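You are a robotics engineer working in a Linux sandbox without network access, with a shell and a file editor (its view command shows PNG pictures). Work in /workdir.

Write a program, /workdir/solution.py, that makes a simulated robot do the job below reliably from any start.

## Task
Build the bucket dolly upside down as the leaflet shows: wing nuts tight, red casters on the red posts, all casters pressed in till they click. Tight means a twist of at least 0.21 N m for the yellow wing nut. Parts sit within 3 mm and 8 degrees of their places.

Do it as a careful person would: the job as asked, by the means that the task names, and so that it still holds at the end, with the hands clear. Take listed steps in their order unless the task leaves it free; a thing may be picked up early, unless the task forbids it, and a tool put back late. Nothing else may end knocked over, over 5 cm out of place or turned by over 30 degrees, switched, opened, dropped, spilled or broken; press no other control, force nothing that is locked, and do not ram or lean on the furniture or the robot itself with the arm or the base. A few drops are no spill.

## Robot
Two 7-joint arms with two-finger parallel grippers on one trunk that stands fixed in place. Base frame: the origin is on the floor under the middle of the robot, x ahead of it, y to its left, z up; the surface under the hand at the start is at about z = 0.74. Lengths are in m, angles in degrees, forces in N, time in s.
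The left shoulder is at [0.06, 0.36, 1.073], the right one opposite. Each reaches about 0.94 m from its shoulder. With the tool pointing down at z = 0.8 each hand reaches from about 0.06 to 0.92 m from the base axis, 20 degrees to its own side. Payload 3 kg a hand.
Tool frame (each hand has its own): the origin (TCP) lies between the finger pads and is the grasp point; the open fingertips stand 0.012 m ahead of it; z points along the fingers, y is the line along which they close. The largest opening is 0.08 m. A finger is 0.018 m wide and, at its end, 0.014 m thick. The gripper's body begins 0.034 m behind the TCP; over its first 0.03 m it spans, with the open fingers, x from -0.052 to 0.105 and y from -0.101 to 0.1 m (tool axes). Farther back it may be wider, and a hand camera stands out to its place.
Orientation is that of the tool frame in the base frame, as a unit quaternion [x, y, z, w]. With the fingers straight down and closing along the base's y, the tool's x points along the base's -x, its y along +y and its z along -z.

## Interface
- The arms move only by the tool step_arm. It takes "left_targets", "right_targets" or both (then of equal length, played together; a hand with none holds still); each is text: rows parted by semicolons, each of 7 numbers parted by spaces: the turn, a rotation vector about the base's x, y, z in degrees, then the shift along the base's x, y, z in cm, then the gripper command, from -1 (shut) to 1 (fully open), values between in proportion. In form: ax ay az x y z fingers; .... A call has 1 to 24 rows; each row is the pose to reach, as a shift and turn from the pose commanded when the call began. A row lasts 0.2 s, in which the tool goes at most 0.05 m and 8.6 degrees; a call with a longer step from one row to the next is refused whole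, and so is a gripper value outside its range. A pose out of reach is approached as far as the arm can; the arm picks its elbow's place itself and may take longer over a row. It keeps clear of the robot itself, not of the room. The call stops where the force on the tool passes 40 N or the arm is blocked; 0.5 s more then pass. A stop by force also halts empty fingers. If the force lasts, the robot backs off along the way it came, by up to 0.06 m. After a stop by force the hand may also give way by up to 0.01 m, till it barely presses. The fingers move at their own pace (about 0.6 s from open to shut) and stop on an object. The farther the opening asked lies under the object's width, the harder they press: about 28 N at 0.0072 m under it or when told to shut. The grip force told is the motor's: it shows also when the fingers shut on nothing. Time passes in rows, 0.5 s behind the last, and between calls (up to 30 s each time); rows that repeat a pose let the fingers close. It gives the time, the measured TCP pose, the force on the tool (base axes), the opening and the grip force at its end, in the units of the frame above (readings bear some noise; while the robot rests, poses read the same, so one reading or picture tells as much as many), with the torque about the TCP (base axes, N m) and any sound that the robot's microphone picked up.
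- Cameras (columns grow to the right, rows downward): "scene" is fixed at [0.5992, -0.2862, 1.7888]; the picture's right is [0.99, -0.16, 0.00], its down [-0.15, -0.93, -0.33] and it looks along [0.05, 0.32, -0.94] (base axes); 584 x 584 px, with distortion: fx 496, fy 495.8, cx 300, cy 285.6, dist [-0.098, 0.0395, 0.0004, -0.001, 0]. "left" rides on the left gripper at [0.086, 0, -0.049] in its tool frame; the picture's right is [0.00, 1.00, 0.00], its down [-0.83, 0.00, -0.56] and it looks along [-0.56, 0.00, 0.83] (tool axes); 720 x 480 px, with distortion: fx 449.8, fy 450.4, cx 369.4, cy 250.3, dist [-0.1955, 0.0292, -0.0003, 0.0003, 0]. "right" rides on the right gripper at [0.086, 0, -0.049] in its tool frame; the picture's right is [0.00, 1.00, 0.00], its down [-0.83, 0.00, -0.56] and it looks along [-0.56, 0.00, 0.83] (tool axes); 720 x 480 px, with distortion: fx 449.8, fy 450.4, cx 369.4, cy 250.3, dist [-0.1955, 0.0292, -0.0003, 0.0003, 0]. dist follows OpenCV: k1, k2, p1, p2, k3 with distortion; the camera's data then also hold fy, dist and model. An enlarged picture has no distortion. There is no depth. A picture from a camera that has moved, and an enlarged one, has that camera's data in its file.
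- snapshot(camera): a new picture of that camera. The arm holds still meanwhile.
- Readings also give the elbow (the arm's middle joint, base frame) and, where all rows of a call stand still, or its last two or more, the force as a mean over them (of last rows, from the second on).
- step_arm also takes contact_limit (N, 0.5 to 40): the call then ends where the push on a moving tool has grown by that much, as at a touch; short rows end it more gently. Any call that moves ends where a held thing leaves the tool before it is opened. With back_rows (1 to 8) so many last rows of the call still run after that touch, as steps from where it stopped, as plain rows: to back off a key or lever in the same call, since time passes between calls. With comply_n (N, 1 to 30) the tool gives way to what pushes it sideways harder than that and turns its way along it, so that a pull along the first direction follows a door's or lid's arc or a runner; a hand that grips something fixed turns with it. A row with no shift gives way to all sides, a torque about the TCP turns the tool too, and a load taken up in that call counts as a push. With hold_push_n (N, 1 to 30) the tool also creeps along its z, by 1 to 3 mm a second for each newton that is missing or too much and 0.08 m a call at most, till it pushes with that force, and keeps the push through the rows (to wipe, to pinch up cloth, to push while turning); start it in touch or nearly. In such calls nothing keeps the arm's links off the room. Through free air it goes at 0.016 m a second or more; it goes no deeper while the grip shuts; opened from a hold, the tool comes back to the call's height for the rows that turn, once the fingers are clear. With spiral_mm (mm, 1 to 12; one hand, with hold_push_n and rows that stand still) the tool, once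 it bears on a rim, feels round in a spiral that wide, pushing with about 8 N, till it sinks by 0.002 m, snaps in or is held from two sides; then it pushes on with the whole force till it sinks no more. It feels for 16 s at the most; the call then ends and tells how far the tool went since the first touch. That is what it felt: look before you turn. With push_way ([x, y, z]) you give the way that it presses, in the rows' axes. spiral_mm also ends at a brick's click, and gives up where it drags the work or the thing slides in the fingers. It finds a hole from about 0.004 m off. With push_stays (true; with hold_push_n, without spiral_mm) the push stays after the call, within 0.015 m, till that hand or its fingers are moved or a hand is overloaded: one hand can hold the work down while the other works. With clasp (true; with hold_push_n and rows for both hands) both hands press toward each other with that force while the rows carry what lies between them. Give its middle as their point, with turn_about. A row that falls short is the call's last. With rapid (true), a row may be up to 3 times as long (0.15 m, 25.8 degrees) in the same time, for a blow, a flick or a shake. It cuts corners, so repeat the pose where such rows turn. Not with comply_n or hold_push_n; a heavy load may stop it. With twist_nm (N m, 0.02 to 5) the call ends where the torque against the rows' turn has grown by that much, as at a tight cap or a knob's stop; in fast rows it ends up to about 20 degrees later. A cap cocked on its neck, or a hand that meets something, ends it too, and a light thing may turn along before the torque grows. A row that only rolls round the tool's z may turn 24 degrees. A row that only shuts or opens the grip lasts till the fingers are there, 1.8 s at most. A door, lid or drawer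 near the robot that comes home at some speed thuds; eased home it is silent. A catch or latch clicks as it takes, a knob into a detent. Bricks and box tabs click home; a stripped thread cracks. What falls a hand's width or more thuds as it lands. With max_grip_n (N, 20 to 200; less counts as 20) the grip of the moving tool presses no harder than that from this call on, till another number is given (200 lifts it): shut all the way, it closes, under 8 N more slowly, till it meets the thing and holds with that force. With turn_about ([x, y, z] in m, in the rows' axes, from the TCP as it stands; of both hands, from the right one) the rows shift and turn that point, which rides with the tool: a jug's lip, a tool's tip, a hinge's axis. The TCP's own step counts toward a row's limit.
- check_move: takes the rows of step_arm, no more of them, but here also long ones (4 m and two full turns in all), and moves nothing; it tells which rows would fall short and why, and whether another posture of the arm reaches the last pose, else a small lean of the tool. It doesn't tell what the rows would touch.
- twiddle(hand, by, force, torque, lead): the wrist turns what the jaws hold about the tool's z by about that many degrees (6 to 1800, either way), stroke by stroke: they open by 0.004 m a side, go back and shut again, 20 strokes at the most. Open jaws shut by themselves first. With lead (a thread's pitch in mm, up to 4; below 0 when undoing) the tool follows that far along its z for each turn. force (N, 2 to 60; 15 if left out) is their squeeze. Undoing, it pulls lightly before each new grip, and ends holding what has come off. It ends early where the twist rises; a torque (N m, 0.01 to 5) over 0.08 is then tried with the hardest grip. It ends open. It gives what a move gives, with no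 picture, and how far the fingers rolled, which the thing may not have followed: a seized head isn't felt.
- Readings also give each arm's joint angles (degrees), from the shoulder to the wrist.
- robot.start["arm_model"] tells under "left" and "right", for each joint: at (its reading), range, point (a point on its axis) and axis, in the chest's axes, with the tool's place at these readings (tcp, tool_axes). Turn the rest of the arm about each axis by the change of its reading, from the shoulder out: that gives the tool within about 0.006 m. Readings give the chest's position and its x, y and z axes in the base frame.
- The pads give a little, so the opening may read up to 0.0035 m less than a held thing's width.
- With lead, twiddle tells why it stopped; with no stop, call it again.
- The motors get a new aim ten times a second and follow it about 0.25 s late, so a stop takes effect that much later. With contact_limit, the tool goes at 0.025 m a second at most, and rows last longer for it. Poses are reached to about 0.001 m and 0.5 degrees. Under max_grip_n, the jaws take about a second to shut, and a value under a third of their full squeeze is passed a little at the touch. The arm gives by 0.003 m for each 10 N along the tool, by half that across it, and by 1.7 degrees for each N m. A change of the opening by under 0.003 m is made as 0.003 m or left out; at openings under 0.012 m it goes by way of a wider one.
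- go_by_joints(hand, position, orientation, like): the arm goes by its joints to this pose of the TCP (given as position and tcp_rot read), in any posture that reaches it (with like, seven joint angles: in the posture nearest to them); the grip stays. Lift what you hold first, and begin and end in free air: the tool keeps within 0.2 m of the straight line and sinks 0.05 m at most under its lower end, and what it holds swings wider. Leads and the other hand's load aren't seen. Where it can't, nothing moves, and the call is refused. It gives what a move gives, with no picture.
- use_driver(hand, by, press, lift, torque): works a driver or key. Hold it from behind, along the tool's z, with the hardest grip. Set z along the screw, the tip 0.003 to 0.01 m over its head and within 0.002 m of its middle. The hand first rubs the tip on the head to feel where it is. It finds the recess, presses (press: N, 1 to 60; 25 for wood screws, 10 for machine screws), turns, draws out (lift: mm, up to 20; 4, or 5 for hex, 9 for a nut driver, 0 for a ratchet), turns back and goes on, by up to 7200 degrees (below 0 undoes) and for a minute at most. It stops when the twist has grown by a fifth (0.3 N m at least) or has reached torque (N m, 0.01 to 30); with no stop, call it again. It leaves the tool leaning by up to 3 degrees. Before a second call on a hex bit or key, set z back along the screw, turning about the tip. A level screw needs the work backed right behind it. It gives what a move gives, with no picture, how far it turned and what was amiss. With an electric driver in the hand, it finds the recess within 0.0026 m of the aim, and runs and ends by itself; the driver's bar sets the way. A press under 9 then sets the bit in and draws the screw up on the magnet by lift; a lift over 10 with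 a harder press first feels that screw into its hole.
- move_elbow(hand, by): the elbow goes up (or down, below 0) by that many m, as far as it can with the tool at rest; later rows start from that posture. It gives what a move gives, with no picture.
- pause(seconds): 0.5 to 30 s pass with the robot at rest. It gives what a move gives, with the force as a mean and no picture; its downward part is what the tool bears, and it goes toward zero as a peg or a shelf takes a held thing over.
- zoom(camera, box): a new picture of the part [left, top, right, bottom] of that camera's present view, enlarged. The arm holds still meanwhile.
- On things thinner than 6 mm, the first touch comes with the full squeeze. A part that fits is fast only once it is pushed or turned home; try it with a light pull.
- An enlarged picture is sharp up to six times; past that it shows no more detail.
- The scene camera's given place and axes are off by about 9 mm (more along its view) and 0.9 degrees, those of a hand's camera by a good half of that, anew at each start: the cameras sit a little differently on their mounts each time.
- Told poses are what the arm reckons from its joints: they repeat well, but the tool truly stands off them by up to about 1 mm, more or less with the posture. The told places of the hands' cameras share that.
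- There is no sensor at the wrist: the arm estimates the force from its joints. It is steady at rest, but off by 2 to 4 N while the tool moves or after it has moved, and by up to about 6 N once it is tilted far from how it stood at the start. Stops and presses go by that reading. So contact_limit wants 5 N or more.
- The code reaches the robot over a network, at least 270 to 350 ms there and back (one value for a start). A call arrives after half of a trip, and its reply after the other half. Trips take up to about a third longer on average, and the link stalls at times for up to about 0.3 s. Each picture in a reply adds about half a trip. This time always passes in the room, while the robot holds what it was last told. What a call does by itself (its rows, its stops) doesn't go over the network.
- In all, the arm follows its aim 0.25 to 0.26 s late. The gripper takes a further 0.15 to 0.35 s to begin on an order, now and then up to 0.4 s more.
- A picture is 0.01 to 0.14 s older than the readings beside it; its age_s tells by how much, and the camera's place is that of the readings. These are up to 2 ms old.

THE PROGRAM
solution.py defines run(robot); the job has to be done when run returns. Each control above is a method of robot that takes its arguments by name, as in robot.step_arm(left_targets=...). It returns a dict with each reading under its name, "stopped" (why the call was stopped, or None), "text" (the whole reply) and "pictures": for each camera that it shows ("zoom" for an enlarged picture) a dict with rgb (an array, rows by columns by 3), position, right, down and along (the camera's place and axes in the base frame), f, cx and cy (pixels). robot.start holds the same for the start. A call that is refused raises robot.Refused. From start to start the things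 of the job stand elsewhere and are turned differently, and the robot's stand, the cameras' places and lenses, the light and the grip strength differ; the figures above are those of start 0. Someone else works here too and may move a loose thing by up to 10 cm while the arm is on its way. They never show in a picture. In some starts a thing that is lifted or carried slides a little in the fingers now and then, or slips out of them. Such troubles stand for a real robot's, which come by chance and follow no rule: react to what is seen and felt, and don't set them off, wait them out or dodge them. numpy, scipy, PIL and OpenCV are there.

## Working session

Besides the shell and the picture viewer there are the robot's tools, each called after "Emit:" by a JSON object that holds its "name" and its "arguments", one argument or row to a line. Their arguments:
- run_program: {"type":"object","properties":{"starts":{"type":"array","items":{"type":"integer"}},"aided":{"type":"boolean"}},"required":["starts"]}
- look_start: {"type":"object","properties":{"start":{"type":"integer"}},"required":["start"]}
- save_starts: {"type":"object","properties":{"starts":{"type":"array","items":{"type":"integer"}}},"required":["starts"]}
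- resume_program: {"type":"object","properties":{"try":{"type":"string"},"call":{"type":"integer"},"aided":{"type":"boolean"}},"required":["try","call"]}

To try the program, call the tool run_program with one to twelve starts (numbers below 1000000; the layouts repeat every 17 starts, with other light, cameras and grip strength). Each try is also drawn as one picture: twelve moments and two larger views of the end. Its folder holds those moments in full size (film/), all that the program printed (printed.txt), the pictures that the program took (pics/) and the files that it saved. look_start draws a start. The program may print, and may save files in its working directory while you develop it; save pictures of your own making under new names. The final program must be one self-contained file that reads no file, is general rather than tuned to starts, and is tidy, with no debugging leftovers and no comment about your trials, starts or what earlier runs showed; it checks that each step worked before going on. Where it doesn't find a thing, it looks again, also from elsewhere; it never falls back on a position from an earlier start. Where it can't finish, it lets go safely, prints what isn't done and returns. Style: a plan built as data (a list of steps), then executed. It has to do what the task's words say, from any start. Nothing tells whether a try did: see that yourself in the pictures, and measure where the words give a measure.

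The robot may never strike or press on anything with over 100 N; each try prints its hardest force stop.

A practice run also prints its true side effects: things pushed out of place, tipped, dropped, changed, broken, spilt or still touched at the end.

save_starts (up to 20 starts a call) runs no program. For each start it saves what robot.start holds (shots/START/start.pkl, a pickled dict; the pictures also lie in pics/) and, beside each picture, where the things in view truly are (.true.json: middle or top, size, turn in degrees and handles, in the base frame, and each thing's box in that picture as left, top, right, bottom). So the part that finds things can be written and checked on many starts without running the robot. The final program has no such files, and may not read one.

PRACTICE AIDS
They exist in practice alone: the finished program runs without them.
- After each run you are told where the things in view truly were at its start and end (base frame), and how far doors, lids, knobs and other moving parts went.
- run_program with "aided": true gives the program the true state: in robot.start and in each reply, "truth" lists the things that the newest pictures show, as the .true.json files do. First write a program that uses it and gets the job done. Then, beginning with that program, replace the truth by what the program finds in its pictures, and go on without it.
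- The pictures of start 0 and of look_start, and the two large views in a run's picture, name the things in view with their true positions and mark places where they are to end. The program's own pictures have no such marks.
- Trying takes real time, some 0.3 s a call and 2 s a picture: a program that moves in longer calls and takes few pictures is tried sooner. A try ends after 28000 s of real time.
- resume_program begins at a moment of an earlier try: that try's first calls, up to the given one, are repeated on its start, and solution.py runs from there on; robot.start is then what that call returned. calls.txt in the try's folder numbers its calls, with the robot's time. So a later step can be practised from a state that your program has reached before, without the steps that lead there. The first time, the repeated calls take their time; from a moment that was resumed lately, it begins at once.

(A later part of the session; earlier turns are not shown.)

View /workdir/dev/v.png

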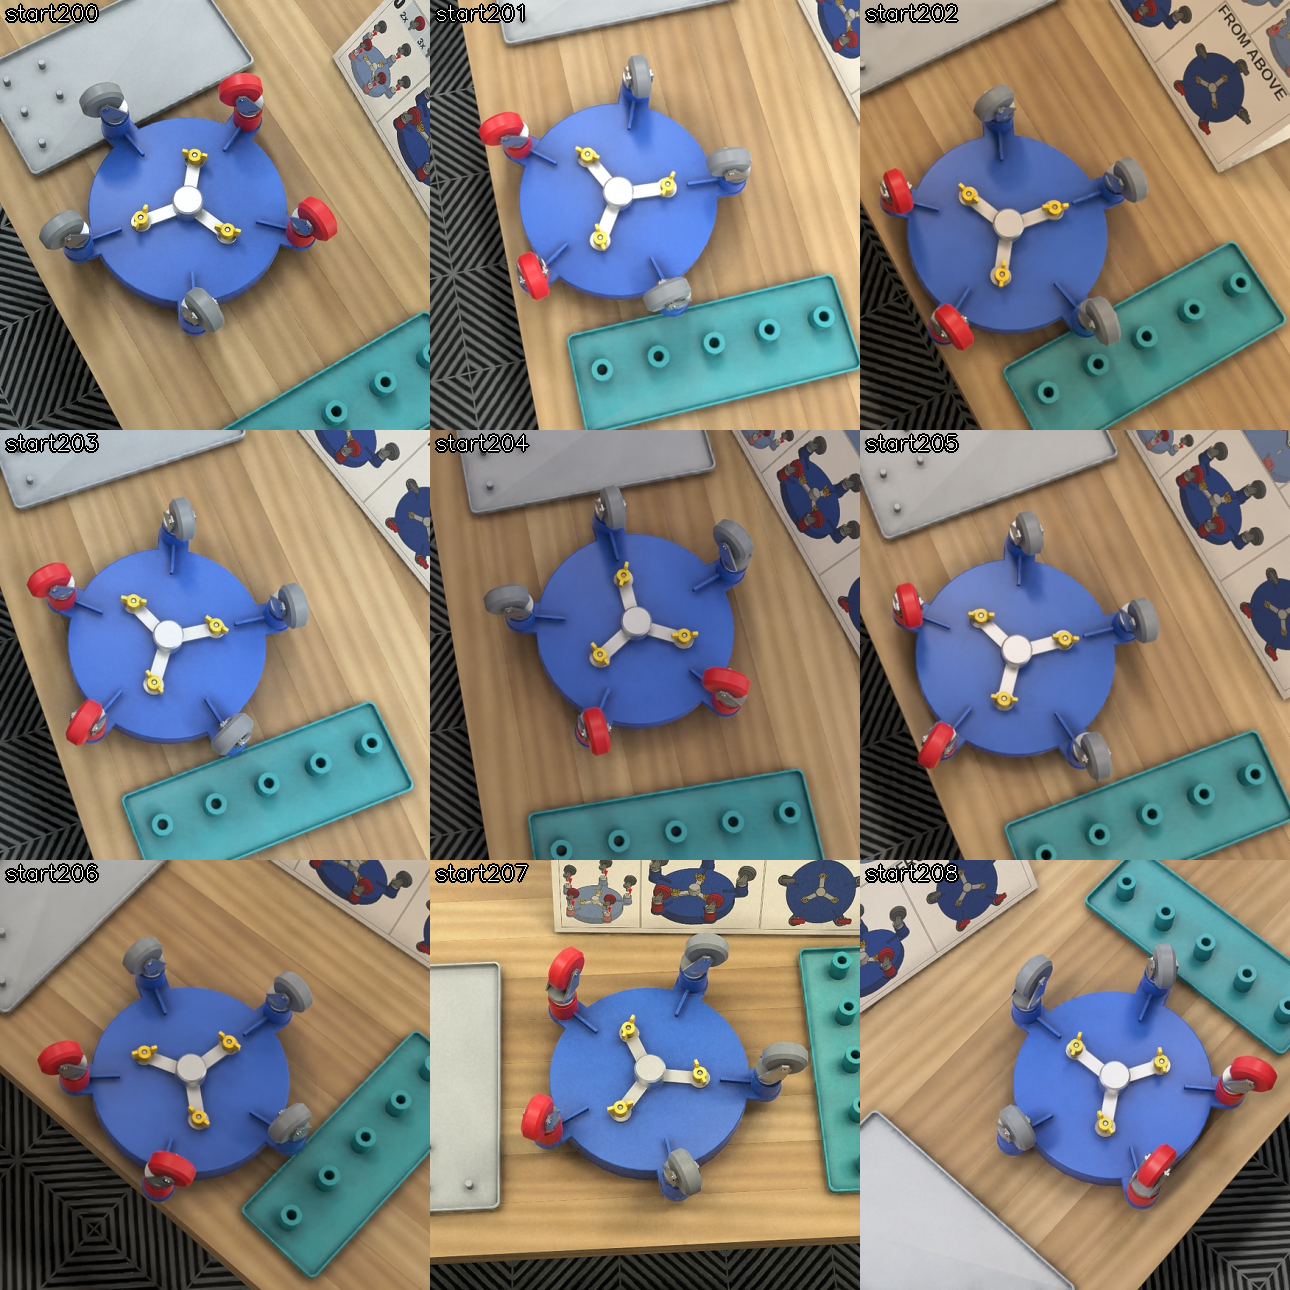

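```bash
cd /workdir; cat src/a_geom.py src/b_shape.py src/c_parts.py
```

```text
"""Builds the bucket dolly: brace, wing nuts, caster sockets and casters on the upturned base."""
import contextlib
import functools
import itertools
from collections import Counter, namedtuple
from dataclasses import dataclass

import cv2
import numpy as np
from scipy import ndimage, optimize
from scipy.spatial.transform import Rotation

MM = 1e-3
X, Y, Z = np.eye(3)


# ---------------------------------------------------------------- poses (4 x 4 matrices)

def pose(rotation=None, position=(0, 0, 0)):
    out = np.eye(4)
    if rotation is not None:
        out[:3, :3] = rotation
    out[:3, 3] = position
    return out


def turn(axis, degrees):
    return Rotation.from_rotvec(np.asarray(axis, float) * degrees, degrees=True).as_matrix()


def spin(axis, degrees):
    return pose(turn(axis, degrees))


def shift(x=0.0, y=0.0, z=0.0):
    return pose(None, (x, y, z))


def inverse(p):
    return pose(p[:3, :3].T, -p[:3, :3].T @ p[:3, 3])


def apply(p, points):
    return np.asarray(points) @ p[:3, :3].T + p[:3, 3]


def small_motion(six):
    """The pose for a rotation vector (radians) followed by a shift."""
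    return pose(Rotation.from_rotvec(six[:3]).as_matrix(), six[3:])


def six_of(p):
    return np.r_[Rotation.from_matrix(p[:3, :3]).as_rotvec(), p[:3, 3]]


def unit(v):
    v = np.asarray(v, float)
    return v / np.maximum(np.linalg.norm(v, axis=-1, keepdims=True), 1e-12)


def length(v):
    return float(np.linalg.norm(v))


def angle_between(a, b):
    return float(np.degrees(np.arccos(np.clip(unit(a) @ unit(b), -1, 1))))


def turn_between(a, b):
    """Degrees from one pose's orientation to another's."""
    return float(np.degrees(np.arccos(np.clip((np.sum(a[:3, :3] * b[:3, :3]) - 1) / 2, -1, 1))))


def aligning(a, b):
    """The smallest rotation that takes direction a to direction b."""
    axis = np.cross(a, b)
    if length(axis) < 1e-9:
        axis = np.cross(a, X if abs(a[0]) < 0.9 else Y)
    return turn(unit(axis), angle_between(a, b))


def heading(v):
    return float(np.degrees(np.arctan2(v[1], v[0])))


def toward(degrees):
    return turn(Z, degrees)[:, 0]


def ramp(value, fine, bad):
    return np.clip((value - fine) / (bad - fine), 0, 1)


def wrapped(degrees, period=360.0):
    return (degrees + period / 2) % period - period / 2


def blend(a, b, share):
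    rotation = Rotation.from_matrix(b[:3, :3] @ a[:3, :3].T).as_rotvec() * share
    return pose(Rotation.from_rotvec(rotation).as_matrix() @ a[:3, :3], a[:3, 3] + share * (b[:3, 3] - a[:3, 3]))


def tilt(p):
    return angle_between(p[:3, 2], Z)

# ---------------------------------------------------------------- shapes made of convex solids

COLOURS = ("grey", "white", "red", "blue", "yellow", "teal")


class Solid:
    """A convex solid, given as a stack of polygons in mm. A bore only lends its rims as edges."""

    def __init__(self, rings, colour, at=None, bore=False):
        rings = np.asarray(rings, float) * MM
        self.rings = rings if at is None else apply(at, rings)
        self.colour, self.bore = COLOURS.index(colour), bore
        v = self.rings
        onward = np.roll(v, -1, axis=1) - v
        self.sides = unit(np.cross(onward[:-1] + onward[1:], v[1:] - v[:-1]))
        self.axis = unit(np.cross(onward[0, 0], onward[0, 1]))
        self.normals = np.vstack([self.sides.reshape(-1, 3), -self.axis, self.axis])
        self.offsets = np.sum(self.normals * np.vstack([v[:-1].reshape(-1, 3), v[0, 0], v[-1, 0]]), axis=1)

    def edges(self):
        """Both ends of each edge and the normals of the two faces that meet there."""
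        v, cap = self.rings, np.tile(self.axis, (1, self.rings.shape[1], 1))
        if self.bore:
            return [a.reshape(-1, 3) for a in (v[-1], np.roll(v[-1], -1, axis=0), cap, cap)]
        faces = np.vstack([-cap, self.sides, cap])
        around = v, np.roll(v, -1, axis=1), faces[:-1], faces[1:]
        upward = v[:-1], v[1:], self.sides, np.roll(self.sides, 1, axis=1)
        return [np.vstack([a.reshape(-1, 3), b.reshape(-1, 3)]) for a, b in zip(around, upward)]


def lathe(profile, colour, at=None, sides=28, bore=False):
    """A turned solid from (radius, height) pairs, bottom first."""
    a = np.arange(sides) * 2 * np.pi / sides
    swell = 2 / (1 + np.cos(np.pi / sides))
    return Solid([np.c_[swell * r * np.cos(a), swell * r * np.sin(a), np.full(sides, h)] for r, h in profile],
                 colour, at, bore)


def bore(radius, height, colour, at=None):
    return lathe([(radius, height - 1), (radius, height)], colour, at, bore=True)


def prism(polygon, low, high, colour, at=None):
    """A counterclockwise polygon drawn out along z."""
    return Solid([[(x, y, h) for x, y in polygon] for h in (low, high)], colour, at)


def block(xs, ys, zs, colour, at=None):
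    return prism([(xs[0], ys[0]), (xs[1], ys[0]), (xs[1], ys[1]), (xs[0], ys[1])], *zs, colour, at)


def sphere_points(count):
    z = 1 - (2 * np.arange(count) + 1) / count
    around = np.arange(count) * np.pi * (3 - np.sqrt(5))
    return np.c_[np.sqrt(1 - z * z) * np.cos(around), np.sqrt(1 - z * z) * np.sin(around), z]


def evenly(items, count):
    return items[np.linspace(0, len(items) - 1, count).round().astype(int)]


SIGHT_LINES = sphere_points(300)
Sight = namedtuple("Sight", "edge along face colour")


class Shape:
    """A union of convex solids, with points strewn along its edges. The first solid is its core."""

    def __init__(self, solids, spacing):
        self.solids = [s for s in solids if not s.bore]
        self.core = solids[0].rings.mean(axis=(0, 1))
        self.sights = {}
        self.normals = np.vstack([s.normals for s in self.solids])
        self.offsets = np.concatenate([s.offsets for s in self.solids])
        self.firsts = np.cumsum([0] + [len(s.offsets) for s in self.solids[:-1]])
        self.corners = np.vstack([s.rings.reshape(-1, 3) for s in self.solids])
        self.middle = (self.corners.min(axis=0) + self.corners.max(axis=0)) / 2
        self.radius = np.linalg.norm(self.corners - self.middle, axis=1).max()
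        per_solid = [s.edges() for s in solids]
        a, b, left, right = (np.vstack(column) for column in zip(*per_solid))
        owner = np.concatenate([np.full(len(e[0]), i) for i, e in enumerate(per_solid)])
        counts = np.maximum(1, np.round(np.linalg.norm(b - a, axis=1) / (spacing * MM))).astype(int)
        edge = np.repeat(np.arange(len(a)), counts)
        share = np.concatenate([(np.arange(n) + 0.5) / n for n in counts])
        points = a[edge] + share[:, None] * (b - a)[edge]
        rim = np.array([s.bore for s in solids])[owner[edge]]
        sharp = np.sum(left[edge] * right[edge], axis=1) < 0.85
        across, out = 0.3 * MM * unit(left - right)[edge], 0.3 * MM * unit(left + right)[edge]
        flush = sharp & ((self.depth(points + across) > 0) | (self.depth(points - across) > 0))
        keep = rim | ~((flush & (self.depth(points + out) < 0)) | (self.depth(points) > 0.1 * MM))
        self.edge, self.share = edge[keep], share[keep]
        self.points, self.rim, self.sharp = points[keep], rim[keep], sharp[keep]
        self.along, self.left, self.right = unit(b - a)[self.edge], left[self.edge], right[self.edge]
        self.colour = np.array([s.colour for s in solids])[owner[self.edge]]

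    def depth(self, points):
        """How far each point lies inside the shape (below zero: outside)."""
        return np.minimum.reduceat(self.offsets - points @ self.normals.T, self.firsts, axis=1).max(axis=1)

    def cast(self, origins, ways, swell=0.0):
        """After what share of its way each ray meets each solid (infinite where it doesn't)."""
        rate = ways @ self.normals.T
        t = (self.offsets + swell - origins @ self.normals.T) / np.where(np.abs(rate) < 1e-12, 1e-12, rate)
        enter = np.maximum.reduceat(np.where(rate <= -1e-12, t, 0.0), self.firsts, axis=1).clip(0)
        leave = np.minimum.reduceat(np.where(rate > -1e-12, t, np.inf), self.firsts, axis=1)
        return np.where(leave > enter, enter, np.inf)

    def hides(self, points, eye, swell=-0.15 * MM):
        """Whether the shape lies between each point and the eye."""
        return (self.cast(points, eye - points, swell) < 1).any(axis=1)

    def seen_edges(self, eye):
        """The edge points in sight, and for outline points the direction that leads off the shape."""
        look = eye - self.points
        left, right = np.sum(self.left * look, axis=1) > 0, np.sum(self.right * look, axis=1) > 0
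        index = np.flatnonzero((left != right) | (left & (self.sharp | self.rim)))
        lift = np.where(self.rim[index], 1.5 * MM, 0.0)[:, None] * self.left[index]
        index = index[~self.hides(self.points[index] + lift, eye)]
        return index, (left != right)[index, None] * unit(self.left[index] + self.right[index])

    def sight(self, line):
        """A few edge and face points that show from afar along one of SIGHT_LINES."""
        if line not in self.sights:
            way = SIGHT_LINES[line]
            index = evenly(self.seen_edges(self.middle + way)[0], 72)
            frame = aligning(Z, way)
            flat = (self.corners - self.middle) @ frame
            lattice = itertools.product(*(np.linspace(flat[:, k].min(), flat[:, k].max(), 16)[1:-1] for k in (0, 1)), [1])
            origins = self.middle + np.array(list(lattice)) @ frame.T
            t = self.cast(origins, np.tile(-way, (len(origins), 1)))
            hit = evenly(np.flatnonzero(t.min(axis=1) < 2), 28)
            self.sights[line] = Sight(self.points[index], self.along[index], origins[hit] - t[hit].min(axis=1)[:, None] * way,
                                      np.array([self.solids[k].colour for k in t[hit].argmin(axis=1)]))
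        return self.sights[line]

# ---------------------------------------------------------------- the kit (sizes in mm; z is each part's axis)

DECK = 36 * MM
POST_TOP = 66 * MM
BRACE_ARM = 5.6 * MM
WHEEL = np.array([13, 0, 36.2]) * MM
POSTS = [shift(*135 * MM * toward(90 + 72 * k)) for k in range(5)]
POST_COLOURS = ("blue", "blue", "red", "red", "blue")
STUDS = [shift(*58 * MM * toward(90 + 120 * k)) for k in range(3)]
PEGS = [shift(x * MM, y * MM) for x, y in ((-130, 50), (-130, 0), (-130, -50), (-80, 50), (-80, 0))]
CUPS = [shift(64 * MM * k, 8 * MM) for k in range(-2, 3)]


def base_shape():
    solids = [lathe([(116.4, 0), (116.4, 35.8)], "blue", sides=60)]
    for k, (at, colour) in enumerate(zip(POSTS, POST_COLOURS)):
        solids += [lathe([(16.8, 35.8), (16.8, 66)], colour, at, 24), bore(9.5, 64.9, colour, at),
                   lathe([(18.9, 28.6), (18.9, 35.8)], "blue", at, 20),
                   block((108, 135), (-18.9, 18.9), (28.6, 35.8), "blue", spin(Z, 90 + 72 * k)),
                   block((82, 119), (-2, 2), (35.8, 44), "blue", spin(Z, 90 + 72 * k))]
    solids += [lathe([(2.4, 35.8), (2.4, 54), (1.8, 54.6)], "grey", at, 12) for at in STUDS]
    return Shape(solids, 3)


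def brace_shape():
    solids = [lathe([(18, 0), (18, 21), (16, 23)], "grey")]
    for k, at in enumerate(STUDS):
        solids += [block((8, 58), (-7.7, 7.7), (0, 5.6), "grey", spin(Z, 90 + 120 * k)),
                   lathe([(11.6, 0), (11.6, 5.6)], "grey", at, 24), bore(3.7, 5.6, "grey", at)]
    return Shape(solids, 2)


def nut_shape():
    wing = [(6.5, 1.7), (10.9, 1.7), (15, 8.7), (15, 18.3), (9, 18.3), (6.5, 12.3)]
    solids = [lathe([(8, 0), (8, 12.2)], "yellow"), bore(3.35, 12.3, "yellow")]
    return Shape(solids + [prism(wing, -1.95, 1.95, "yellow", spin(Z, a) @ spin(X, 90)) for a in (0, 180)], 1)


def socket_shape():
    return Shape([lathe([(8.3, 0), (9, 0.8), (9, 25)], "white"), lathe([(13, 25), (13, 31.8)], "white"),
                  bore(5.5, 30.9, "white")], 1.3)


def caster_shape(colour):
    axle = shift(*WHEEL) @ spin(X, 90)
    plate = [(-12.8, 8.2), (15, 8.2), (21, 37.1), (17.1, 42.9), (8.9, 42.9), (5.2, 37.1)]
    return Shape([lathe([(21, -10), (25, -6), (25, 6), (21, 10)], colour, axle, 32),
                  lathe([(4.1, -28), (5, -26.5), (5, -1)], "grey", sides=14), lathe([(15, -1), (16, 0), (16, 8.2)], "grey"),
                  lathe([(3.6, -15), (3.6, 15)], "grey", axle, 10),
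                  prism(plate, 11.6, 14, "grey", spin(X, 90)), prism(plate, -14, -11.6, "grey", spin(X, 90))], 2)


def tray_shape(long, wide, colour, fittings):
    walls = [block((2 - a, a - 2), (b - 2.3, b), (0, 12), colour, spin(Z, angle))
             for angle, (a, b) in zip((0, 90, 180, 270), 2 * [(long / 2, wide / 2), (wide / 2, long / 2)])]
    floor = block((2.3 - long / 2, long / 2 - 2.3), (2.3 - wide / 2, wide / 2 - 2.3), (0, 4), colour)
    return Shape([floor] + walls + fittings, 4)


def socket_tray_shape():
    return tray_shape(319.5, 169.5, "grey", [lathe([(4, 4), (4, 15)], "grey", at, 12) for at in PEGS])


def caster_tray_shape():
    cups = [(lathe([(11.7, 4), (11.7, 34)], "teal", at, 20), bore(5.7, 34, "teal", at)) for at in CUPS]
    return tray_shape(319.5, 109.5, "teal", list(itertools.chain(*cups)))


SHAPES = {"base": base_shape(), "socket tray": socket_tray_shape(), "caster tray": caster_tray_shape(),
          "brace": brace_shape(), "nut": nut_shape(), "socket": socket_shape(),
          "red caster": caster_shape("red"), "grey caster": caster_shape("grey")}


@dataclass(eq=False)
class Seat:
    """A place that takes a part. The heights count from where the part ends."""
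    name: str
    kind: str
    at: np.ndarray
    turns: tuple
    mouth: float
    rests_at: float
    let_go_at: float


ANY_TURN = tuple(range(0, 360, 15))
BRACE_SEATS = [Seat("the brace", "brace", shift(z=DECK), (0, 120, 240), 19 * MM, 0, 3 * MM)]
NUT_SEATS = [Seat(f"wing nut {k + 1}", "nut", at @ shift(z=DECK + BRACE_ARM), ANY_TURN[:12], 13 * MM, 6.5 * MM, 7.5 * MM)
             for k, at in enumerate(STUDS)]
SOCKET_SEATS = [Seat(f"socket {k + 1}", "socket", at @ shift(z=42.3 * MM), (0,), 24 * MM, 0, 9 * MM)
                for k, at in enumerate(POSTS)]
CASTER_SEATS = [Seat(f"caster {k + 1}", "red caster" if colour == "red" else "grey caster", at @ shift(z=75 * MM),
                     ANY_TURN, 27 * MM, 1.5 * MM, 10 * MM) for k, (at, colour) in enumerate(zip(POSTS, POST_COLOURS))]
CUP_SEATS = [Seat("a cup", "", at @ shift(z=35 * MM), ANY_TURN, 27 * MM, 0, 10 * MM) for at in CUPS]
OPEN_FLOOR = Seat("a free spot", "", np.eye(4), (0,), 0, 0, 2 * MM)
LAST_RESORT = Seat("a free spot", "", np.eye(4), (0,), 15 * MM, 0, 20 * MM)
SEATS = BRACE_SEATS + NUT_SEATS + SOCKET_SEATS + CASTER_SEATS
BENEATH = dict(zip(NUT_SEATS + CASTER_SEATS, 3 * BRACE_SEATS + SOCKET_SEATS))

DOWN = np.diag([-1.0, 1.0, -1.0])
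Grasp = namedtuple("Grasp", "at width cost")
Kind = namedtuple("Kind", "count rests tumbled set_down symmetries grasps spans")


def grasps(point, width, closings, pitches, back, cost=0.0, within=np.eye(4)):
    """Tool poses on a part: closing along its y turned by each closing, pitched about that line, from both sides."""
    rotations = [turn(Z, closing + side) @ turn(Y, pitch) @ DOWN
                 for closing, side, pitch in itertools.product(closings, (0, 180), pitches)]
    return [Grasp(within @ pose(r, (np.array(point) - back * r[:, 2]) * MM), width * MM, cost) for r in rotations]


def span_of(point, width, closing):
    """A line across a part between two faces that the fingers can pinch."""
    return Grasp(pose(aligning(Y, closing), np.array(point) * MM), width * MM, 0.0)


def lying(tilts, rolls):
    """Ways to lie, each with the turn about the vertical after which it looks the same."""
    return [(turn(X, angle) @ turn(Z, roll), 360) for angle in tilts for roll in rolls]


def either_way(*angles):
    return sorted({sign * angle for angle in angles for sign in (-1, 1)})


def caster_kind(count):
    by_axle = grasps((9, 0, 33), 30, [0], either_way(0, 10, 20, 30, 45, 60, 75, 90, 105), 3)
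    by_tread = [grasp for about in (-20, 0, 20, 40) for grasp in
                grasps((0, 0, 0), 50, [90], either_way(35, 40, 45, 50, 60, 75, 90, 105, 120, 135), 4,
                       0.3 + abs(about) / 60, shift(*WHEEL) @ spin(Y, about))]
    by_stem = grasps((0, 0, -13), 10, range(0, 180, 30), either_way(60, 75, 90, 105, 120, 135), 4, 1.5)
    rests = lying([0], [0]) + lying((80, 96, 114), either_way(0, 25, 55, 90, 125, 155) + [180])
    spans = ([span_of((9, 0, 33), 30, Y)] + [span_of(WHEEL / MM + 17 * turn(Y, -angle) @ X, 20, Y) for angle in (0, 45, 90, 135)]
             + [span_of((13, y, 36.2), 50, turn(Y, angle) @ X) for y in (-4, 0, 4) for angle in range(-60, 61, 15)]
             + [span_of((13, y, 30.6), 61.2, Z) for y in (-4, 0, 4)]
             + [span_of((0, 0, z), width, toward(angle)) for z, width in ((4, 32), (-12, 10), (-21, 10)) for angle in ANY_TURN[:12:2]])
    set_down = [turn(X, 91), turn(X, -91), turn(Y, 59), turn(Y, -97.7)]
    return Kind(count, rests, lying((55, 140), range(0, 360, 45)), set_down, [0], by_axle + by_tread + by_stem, spans)


def nut_kind():
    pitches = either_way(0, 10, 20, 30, 45, 60, 75, 90, 110, 130, 150, 165) + [180]
    holds = [grasp for back in (8, 10, 12.5) for grasp in
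             grasps((0, 0, 9), 16, [0], pitches, back, (back - 8) / 6) + grasps((0, 0, 12), 30, [90], pitches, back, back / 6)]
    spans = ([span_of((0, 0, 8), 16, Y), span_of((0, 0, 9.15), 18.3, Z)] + [span_of((x, 0, 14), 4, Y) for x in (-12, 12)]
             + [span_of((0, 0, 14), 30, toward(roll)) for roll in either_way(0, 24)])
    return Kind(3, [(np.eye(3), 180)], lying((45, 70, 90, 115, 140, 175), range(0, 180, 30)), [np.eye(3)], [0, 180], holds, spans)


def socket_kind():
    pitches = either_way(0, 10, 20, 30, 40, 47, 60, 75, 90, 110, 130, 140, 160) + [180]
    by_flange = grasps((0, 0, 28), 26, [0], pitches, 7)
    by_body = grasps((0, 0, 10), 18, [0], [p for p in pitches if abs(p) >= 90], 7, 0.5)
    spans = ([span_of((0, 0, z), width, toward(angle)) for z, width in ((28.5, 26), (12, 18)) for angle in ANY_TURN[:12]]
             + [span_of(7 * toward(angle) + 16 * Z, 32, Z) for angle in ANY_TURN[::2]])
    return Kind(5, [(np.eye(3), 1)], lying((81, 100), [0]) + [(turn(X, 180), 1)], [np.eye(3)], ANY_TURN, by_flange + by_body, spans)


def brace_kind():
    by_hub = grasps((0, 0, 18), 36, range(0, 180, 15), either_way(0, 10, 20, 30, 40), 4)
    spans = ([span_of((0, 0, 15), 36, toward(angle)) for angle in ANY_TURN[:12]]
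             + [span_of(38 * toward(angle + 90) + 3 * Z, 15.4, toward(angle)) for angle in (0, 120, 240)])
    return Kind(1, [(np.eye(3), 120)], lying((12,), range(0, 120, 30)), [np.eye(3)], [0], by_hub, spans)


KINDS = {"brace": brace_kind(), "socket": socket_kind(), "nut": nut_kind(),
         "red caster": caster_kind(2), "grey caster": caster_kind(3)}
POST_GRASPS = [grasp for at in POSTS for grasp in grasps((0, 0, 58), 33.6, range(0, 180, 15), either_way(0, 12, 24), 3, 0, at)]
SKEWS = [(np.eye(4), 0)] + [(spin(unit(axis), sign * angle), angle / 12) for sign in (-1, 1)
                            for axis, angle in ((X, 15), (Z, 15), (Z, 35), (Z + X, 20), (Z - X, 20))]
PAD_SPOTS = [(x, z) for x in (-6, 0, 6) for z in (0, 4, 7.5, 10, 13.5, 17)]


@functools.cache
def makeshift_grasps(kind):
    """Less firm holds for a part that lies awkwardly: at the pads' edges, or askew so that closing turns the part.

    Gives the tool's poses on the part before and after closing, the widths before and after, and the costs."""
    points, columns = evenly(SHAPES[kind].points, 600), []
    sides = np.array([spin(Y, angle) for angle in range(0, 360, 10)])
    for span, (x, z) in itertools.product(KINDS[kind].spans, PAD_SPOTS):
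        spot = shift(-x * MM, 0, -z * MM)
        square, usable = span.at @ sides @ spot, True
        for skew, cost in SKEWS:
            tools = span.at @ sides @ skew @ spot
            u, v, w = np.moveaxis((points - tools[:, None, :3, 3]) @ tools[:, :3, :3], 2, 0)
            between = (np.abs(u) < 10 * MM) & (w < 12.5 * MM)
            low, high = np.where(between, v, 0).min(axis=1), np.where(between, v, 0).max(axis=1)
            if cost == 0:
                usable = ((high - low < span.width + MM) & (high - low > 0.94 * span.width * (z > 12))
                          & ~((np.abs(u) < 0.025) & (w < -0.03)).any(axis=1))
            tools[:, :3, 3] += (low + high)[:, None] / 2 * tools[:, :3, 1]
            keep = usable & (high - low < 0.073)
            costs = cost + 2 * (z / 10) ** 2 + abs(x) / 8 + 5 * (cost > 0) * ramp((high - low) / span.width, 0.95, 0.88)
            for flip in (np.eye(4), spin(Z, 180)):
                columns.append((tools[keep] @ flip, square[keep] @ flip, np.maximum(high - low, span.width)[keep],
                                np.full(keep.sum(), span.width), costs[keep]))
    return [np.concatenate(column) for column in zip(*columns)]
```

```bash
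cd /workdir; cat src/h_world.py
```

```text
# ---------------------------------------------------------------- what is on the table

WORK_MIDDLE = np.array([0.75, 0.0, TABLE])
ON_TABLE = [(np.eye(3), 360)]
SEEN, SURE = 0.42, 0.62
TINTS = {"base": (-0.32, 0.47), "socket tray": (-0.02, -0.01)}

Scan = namedtuple("Scan", "view centre span hand")


class Thing:
    def __init__(self, kind, at):
        self.kind, self.shape, self.at = kind, SHAPES[kind], at
        self.misses = 0

    @property
    def core(self):
        return apply(self.at, self.shape.core)

    def floor_under(self, point):
        """The height of this thing's core solid if the point lies over it, else of the table."""
        solid = self.shape.solids[0]
        local = np.r_[apply(inverse(self.at), point)[:2], self.shape.core[2]]
        return TABLE + solid.rings[..., 2].max() * np.all(solid.normals @ local < solid.offsets)

    def balance(self, view, trust):
        """Lets a thing of known tint teach the camera its colour cast."""
        if self.kind in TINTS:
            view.balance(apply(self.at, sight_of(self.shape, self.at, view).face), TINTS[self.kind], trust)

    def stamp(self, heights):
        """Raises a map of heights to this thing's top."""
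        for solid in self.shape.solids:
            corners = apply(self.at, solid.rings.reshape(-1, 3))
            (x0, y0), (x1, y1) = ROOM.cells(corners.min(axis=0)), ROOM.cells(corners.max(axis=0))
            cells = np.dstack(np.mgrid[x0:x1 + 1, y0:y1 + 1]) * ROOM.step + ROOM.low
            normals = solid.normals @ self.at[:3, :3].T
            rise = np.where(np.abs(normals[:, 2]) < 1e-6, 1e-6, normals[:, 2])
            z = (solid.offsets + normals @ self.at[:3, 3] - cells @ normals[:, :2].T) / rise
            top, bottom = z[..., rise > 0].min(axis=2), z[..., rise < 0].max(axis=2)
            patch = heights[x0:x1 + 1, y0:y1 + 1]
            np.maximum(patch, np.where(top > bottom, top, 0), out=patch)

    def outline(self, view):
        """The cells of the table that the thing covers in the picture."""
        mask = np.zeros(ROOM.size, np.uint8)
        for solid in self.shape.solids:
            x, y = ROOM.cells(on_plane(apply(self.at, solid.rings.reshape(-1, 3)), view.eye, TABLE))
            cv2.fillConvexPoly(mask, cv2.convexHull(np.int32(np.c_[y, x])), 1)
        return mask


class Seated(Thing):
    """A part that goes where the base goes."""

    def __init__(self, kind, at, base):
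        self.base = base
        super().__init__(kind, at)

    @property
    def at(self):
        return self.base.at @ self.on_base

    @at.setter
    def at(self, at):
        self.on_base = inverse(self.base.at) @ at


def distance_inside(mask):
    return cv2.distanceTransform(np.uint8(mask), cv2.DIST_L2, 5) * ROOM.step


def slid_to(at, point, eye, height):
    """The pose moved along the line of sight till that point of it has the height."""
    return shift(*(on_plane(point, eye, height) - point)) @ at


def doubt_of(at):
    return spread((1, 1, 15), (6, 6, 0.7)) if tilt(at) < 6 else spread(12, (8, 8, 5))


def find_base(view, centre, span, like=np.eye(4)):
    """The base's pose in a picture, told apart from its turned likenesses by the red posts, else by a former pose."""
    shape, anywhere = SHAPES["base"], np.ones(ROOM.size, np.uint8)
    view.blockers = []
    found = [fit(shape, at, [view], (10, 8, 6, 4, 3, 3), UPRIGHT)
             for at in candidates(view, shape, ON_TABLE, TABLE, centre, span, anywhere, anywhere, 3)]
    at = max(found, key=lambda p: likeness(shape, p, view), default=None)
    if at is None or likeness(shape, at, view) < 0.3:
        return None
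    rim = np.array([15 * MM * toward(angle) + height * Z for angle in ANY_TURN for height in (0.045, 0.055, POST_TOP)])

    def evidence(turned):
        pixels = view.pixels(np.vstack([apply(turned @ post, rim) for post, colour in zip(POSTS, POST_COLOURS) if colour == "red"]))
        red = nearest(view.colours, pixels)[:, COLOURS.index("red")]
        return np.mean((red - 0.15) * view.inside(pixels)) - turn_between(turned, like) / 3600

    return max((at @ spin(Z, 72 * k) for k in range(5)), key=evidence)


def share_in_sight(thing, view):
    """How much of the thing lies in the picture with no blocker before it."""
    points = apply(thing.at, sight_of(thing.shape, thing.at, view).face)
    ahead = (points - view.eye) @ view.place[:3, 2] > 0.03
    return float(np.mean(ahead & view.inside(view.pixels(points)) & view.shows(points)))


def overlap(a, b):
    return any(np.mean(one.shape.depth(apply(inverse(one.at) @ other.at, evenly(other.shape.points, 80))) > -MM) > 0.2
               or length(one.core - other.core) < 0.012 for one, other in ((a, b), (b, a)))


class World:
    def __init__(self):
        self.base = None
        self.trays, self.loose, self.phantoms = [], [], []
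        self.built = {}
        self.table = self.bulky = self.ground = None

    def parts(self):
        return self.loose + list(self.built.values())

    def things(self):
        return [self.base] + self.trays + self.parts()

    def missing(self, kind):
        return KINDS[kind].count - sum(part.kind == kind for part in self.parts())

    def open_seats(self, kind):
        return [seat for seat in SEATS if seat.kind == kind and seat not in self.built
                and (seat not in BENEATH or BENEATH[seat] in self.built)]

    def forget(self, part):
        if part in self.loose:
            self.loose.remove(part)
        for seat in [seat for seat, seated in self.built.items() if seated is part]:
            del self.built[seat]

    def floor_at(self, point):
        return max(thing.floor_under(point) for thing in [self.base] + self.trays)

    def heights(self, without=()):
        """The height of everything but the given things, cell by cell."""
        heights = self.ground.copy()
        for thing in self.things():
            if thing not in without:
                thing.stamp(heights)
        return heights

    def holders(self):
        """The cups and fitted sockets that take a caster's stem, with the thing that each is on."""
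        cups = [(seat, tray) for tray in self.trays if tray.kind == "caster tray" for seat in CUP_SEATS]
        return cups + [(seat, self.base) for seat in self.open_seats("red caster") + self.open_seats("grey caster")]

    def block_view(self, view, point, radius, hand=()):
        """Tells the view what may hide a thing of that radius at the point; the thing itself doesn't."""
        view.blockers = list(hand)
        for thing in self.things():
            away = thing.core - point
            aside = length(np.cross(away, unit(view.eye - point)))
            if length(away) > 3 * MM and aside < radius + 1.3 * thing.shape.radius:
                view.blockers.append((thing.shape, thing.at))

    def map_table(self, view):
        """Finds the table top by the colour round the base; tells which of its cells show something else."""
        points = ROOM.points(TABLE)
        pixels = view.pixels(points)
        tint = sample(view.tint, pixels)
        away = np.linalg.norm(points - self.base.at[:3, 3], axis=2)
        ring = tint[(away > 0.13) & (away < 0.2) & (nearest(view.colours, pixels).max(axis=2) < 0.5)]
        bare = (np.abs(tint - np.median(ring, axis=0)) < (0.1, 0.12)).all(axis=2) & view.inside(pixels)
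        bare = cv2.morphologyEx(np.uint8(bare), cv2.MORPH_OPEN, ROOM.disc(6 * MM))
        labels = ndimage.label(bare | (cv2.dilate(self.base.outline(view), ROOM.disc(0.02)) & (away < 0.125)))[0]
        sizes = np.bincount(labels.ravel()) * ROOM.step ** 2
        near = np.unique(labels[(away < 0.3) & (labels > 0)])
        top = np.isin(labels, near[sizes[near] > 0.01])
        self.table = np.zeros(ROOM.size, np.uint8)
        cv2.fillConvexPoly(self.table, cv2.convexHull(cv2.findNonZero(np.uint8(top))), 1)
        return self.table & ~bare & 1

    def map_ground(self, view, covered):
        """Gives a height to the bulky things that aren't of the kit, and to all that lies beyond the table."""
        for thing in self.things():
            covered = covered & ~cv2.dilate(thing.outline(view), ROOM.disc(8 * MM)) & 1
        bulky = cv2.dilate(cv2.morphologyEx(covered, cv2.MORPH_OPEN, ROOM.disc(0.035)), ROOM.disc(0.03)) & covered
        paper = nearest(view.colours, view.pixels(ROOM.points(TABLE)))[..., COLOURS.index("white")]
        labels, count = ndimage.label(bulky)
        tops = np.r_[0, np.where(ndimage.mean(paper, labels, range(1, count + 1)) > 0.25, 0.35, 0.07)]
        near_side = np.maximum.accumulate(self.table[::-1], axis=0)[::-1]
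        beyond = np.clip(1.6 * (distance_inside(1 - near_side) - 0.05), 0, 0.2)
        self.bulky = bulky
        self.ground = np.float32(TABLE + beyond + np.minimum(0.01 + 3 * distance_inside(bulky), tops[labels]))

    def settle_tray(self, tray, view, reaches):
        """Fits the tray whichever way round suits the picture; tells how well."""
        starts = [tray.at @ shift(*5 * MM * way) for way in (0 * X, X, -X, Y, -Y)] + [tray.at @ spin(Z, 180)]
        options = [fit(tray.shape, at, [view], reaches, spread((0.02, 0.02, 3), (8, 8, 0.3))) for at in starts]
        qualities = [match_quality(tray.shape, at, view, 1.0) - 0.015 * (k > 0) for k, at in enumerate(options)]
        if max(qualities) > 0.3:
            tray.at = options[int(np.argmax(qualities))]
        return max(qualities)

    def find_trays(self, view):
        self.trays = []
        inner = distance_inside(self.table) > 0.03
        for kind in ("socket tray", "caster tray"):
            view.blockers = []
            trays = [Thing(kind, at) for at in candidates(view, SHAPES[kind], [(np.eye(3), 180)], TABLE, WORK_MIDDLE, 0.6,
                                                          inner, self.table, 2)]
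            qualities = [self.settle_tray(tray, view, (6, 4, 3, 3)) for tray in trays]
            if max(qualities, default=0) > 0.3:
                self.trays.append(trays[int(np.argmax(qualities))])
                self.trays[-1].balance(view, 1.0)

    def map_room(self, view):
        """Maps the table, the trays and what else stands there; tells which cells of the table are covered."""
        covered = self.map_table(view)
        self.find_trays(view)
        self.map_ground(view, covered)
        return covered

    def settle(self, kind, at, view, hand=()):
        """A part's rough pose, set on what bears it and fitted to the picture; and how well it fits."""
        shape = SHAPES[kind]
        core = apply(at, shape.core)
        if tilt(at) < 6 and kind.endswith("caster"):
            stands = [anchor.at @ seat.at @ shift(z=seat.rests_at) for seat, anchor in self.holders()]
            options = [(slid_to(at, at[:3, 3], view.eye, stand[2, 3]), stand) for stand in stands]
            at = next((p for p, stand in options if length(p[:3, 3] - stand[:3, 3]) < 0.012), at)
        else:
            above = core[2] - apply(at, shape.corners)[:, 2].min()
            at = slid_to(at, core, view.eye, self.floor_at(core) + above)
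        self.block_view(view, apply(at, shape.core), shape.radius, hand)
        view.blockers = [(s, p) for s, p in view.blockers if s is not shape or length(apply(p, s.core) - core) > 0.012]
        at = fit(shape, at, [view], COARSE, doubt_of(at))
        return likeness(shape, at, view), at

    def sightings(self, kind, scan, wanted, rests):
        """What may be parts of a kind that aren't known yet, each with how well it fits the picture."""
        shape = SHAPES[kind]
        free = cv2.erode(self.table, ROOM.disc(4 * MM)) & ~cv2.erode(self.bulky, ROOM.disc(0.03)) & 1
        for part in self.parts():
            free &= ~cv2.erode(part.outline(scan.view), ROOM.disc(2 * MM))
        rough = candidates(scan.view, shape, rests, scan.centre[2], scan.centre, scan.span, free, self.table,
                           3 + wanted * (2 if len(rests) == 1 else 5))
        return [(quality, Thing(kind, at)) for quality, at in (self.settle(kind, at, scan.view, scan.hand) for at in rough)]

    def distinct(self, sightings, least):
        """The best sightings that overlap neither each other nor a known part; those once disproved count for less."""
        def credit(sighting):
            return sighting[0] - 0.2 * sum(length(sighting[1].core - ghost.core) < 0.01 and ghost.kind == sighting[1].kind
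                                           for ghost in self.phantoms)
        chosen = []
        for sighting in sorted(sightings, key=credit, reverse=True):
            if credit(sighting) > least and not any(overlap(sighting[1], other) for other in self.parts() + chosen):
                chosen.append(sighting[1])
        return chosen

    def seek(self, kind, scans, wanted, found=(), enough=SURE):
        """Adds up to so many parts of a kind from the scans, trying their usual ways to lie before the rare ones."""
        found = list(found)
        for (rests, doubt), scan in itertools.product(((KINDS[kind].rests, 0), (KINDS[kind].tumbled, 0.08)), scans):
            if len(self.distinct(found, enough)) < wanted:
                found += [(quality - doubt, part) for quality, part in self.sightings(kind, scan, wanted, rests)]
        added = self.distinct(found, SEEN)[:wanted]
        self.loose += added
        return added

    def look_in_seat(self, seat, view, hand=()):
        """Notes a part in an open seat if the picture shows one there, whichever way it is turned."""
        shape, home = SHAPES[seat.kind], self.base.at @ seat.at
        self.block_view(view, apply(home, shape.core), shape.radius, hand)
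        starts = [home @ shift(z=height) @ spin(Z, angle) for angle in seat.turns for height in {0, seat.rests_at}]
        starts = sorted(starts, key=lambda at: -match_quality(shape, at, view, 1.5))[:3]
        quality, at = max(((likeness(shape, at, view), at) for at in
                           (fit(shape, at, [view], COARSE[3:], spread((1, 1, 15), 1)) for at in starts)), key=lambda pair: pair[0])
        if quality > SEEN and self.sits(seat, at):
            self.built[seat] = Seated(seat.kind, at, self.base)

    def refit(self, thing, view, hand=()):
        """Fits a known thing anew to a close picture; tells how well it shows there."""
        self.block_view(view, thing.core, thing.shape.radius, hand)
        if thing in self.trays:
            quality = self.settle_tray(thing, view, (4, 3, 2, 1.5))
            thing.balance(view, 0.5 * (quality > SEEN))
            return quality
        doubt = spread((0.02, 0.02, 2), (5, 5, 1)) if thing is self.base else doubt_of(thing.at)
        attempts = [(0, FINE, doubt, 0), (0, COARSE, doubt, 0)] + [(0, COARSE, spread(12, 8), 0.06)] * (thing is not self.base)
        attempts += [(angle, COARSE, doubt, 0.03) for angle in ((-1.5, 1.5, -3.5, 3.5) if thing is self.base else (-20, 20, -40, 40))]
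        quality, best = 0.0, thing.at
        for k, (angle, reaches, doubt, handicap) in enumerate(attempts):
            if k < 2 or quality < 0.76:
                at = fit(thing.shape, pose(turn(Z, angle) @ thing.at[:3, :3], thing.at[:3, 3]), [view], reaches, doubt)
                quality, best = max((quality, best), (likeness(thing.shape, at, view) - handicap, at), key=lambda pair: pair[0])
        if quality > SEEN:
            thing.at = best
        return quality

    def pin_base(self, seat, view, hand):
        """Shifts the base to where the socket under a caster's seat shows in a close picture; tells whether it shows."""
        if seat not in CASTER_SEATS:
            return False
        shape, home = SHAPES["socket"], self.base.at @ BENEATH[seat].at
        self.block_view(view, apply(home, shape.core), shape.radius, hand)
        at = fit(shape, home, [view], COARSE, spread(0.02, (3, 3, 1)))
        if likeness(shape, at, view) < SURE:
            return False
        self.base.at = shift(*(at - home)[:3, 3]) @ self.base.at
        return True

    def in_sight(self, thing, view, hand=()):
        self.block_view(view, thing.core, thing.shape.radius, hand)
        return share_in_sight(thing, view)

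    def review(self, view, hand):
        """Fits anew all that a close picture shows well; tells how well each fits."""
        view.blockers = list(hand)
        shown = [thing for thing in [self.base] + self.trays + self.loose
                 if share_in_sight(thing, view) > (0.7 if thing in self.loose else 0.1 if thing is self.base else 0.3)]
        return {thing: self.refit(thing, view, hand) for thing in shown}

    def sits(self, seat, at):
        """Whether a part at this pose is in the seat, pressed or screwed home or not yet."""
        local = inverse(self.base.at @ seat.at) @ at
        askew = min(abs(wrapped(heading(local[:3, 0]) - angle)) for angle in seat.turns) if seat in BRACE_SEATS else 0
        return (length(local[:2, 3]) < 3.2 * MM and -2 * MM < local[2, 3] < seat.rests_at + 2.2 * MM
                and tilt(local) < (15 if seat in NUT_SEATS else 6) and askew < 5)
```

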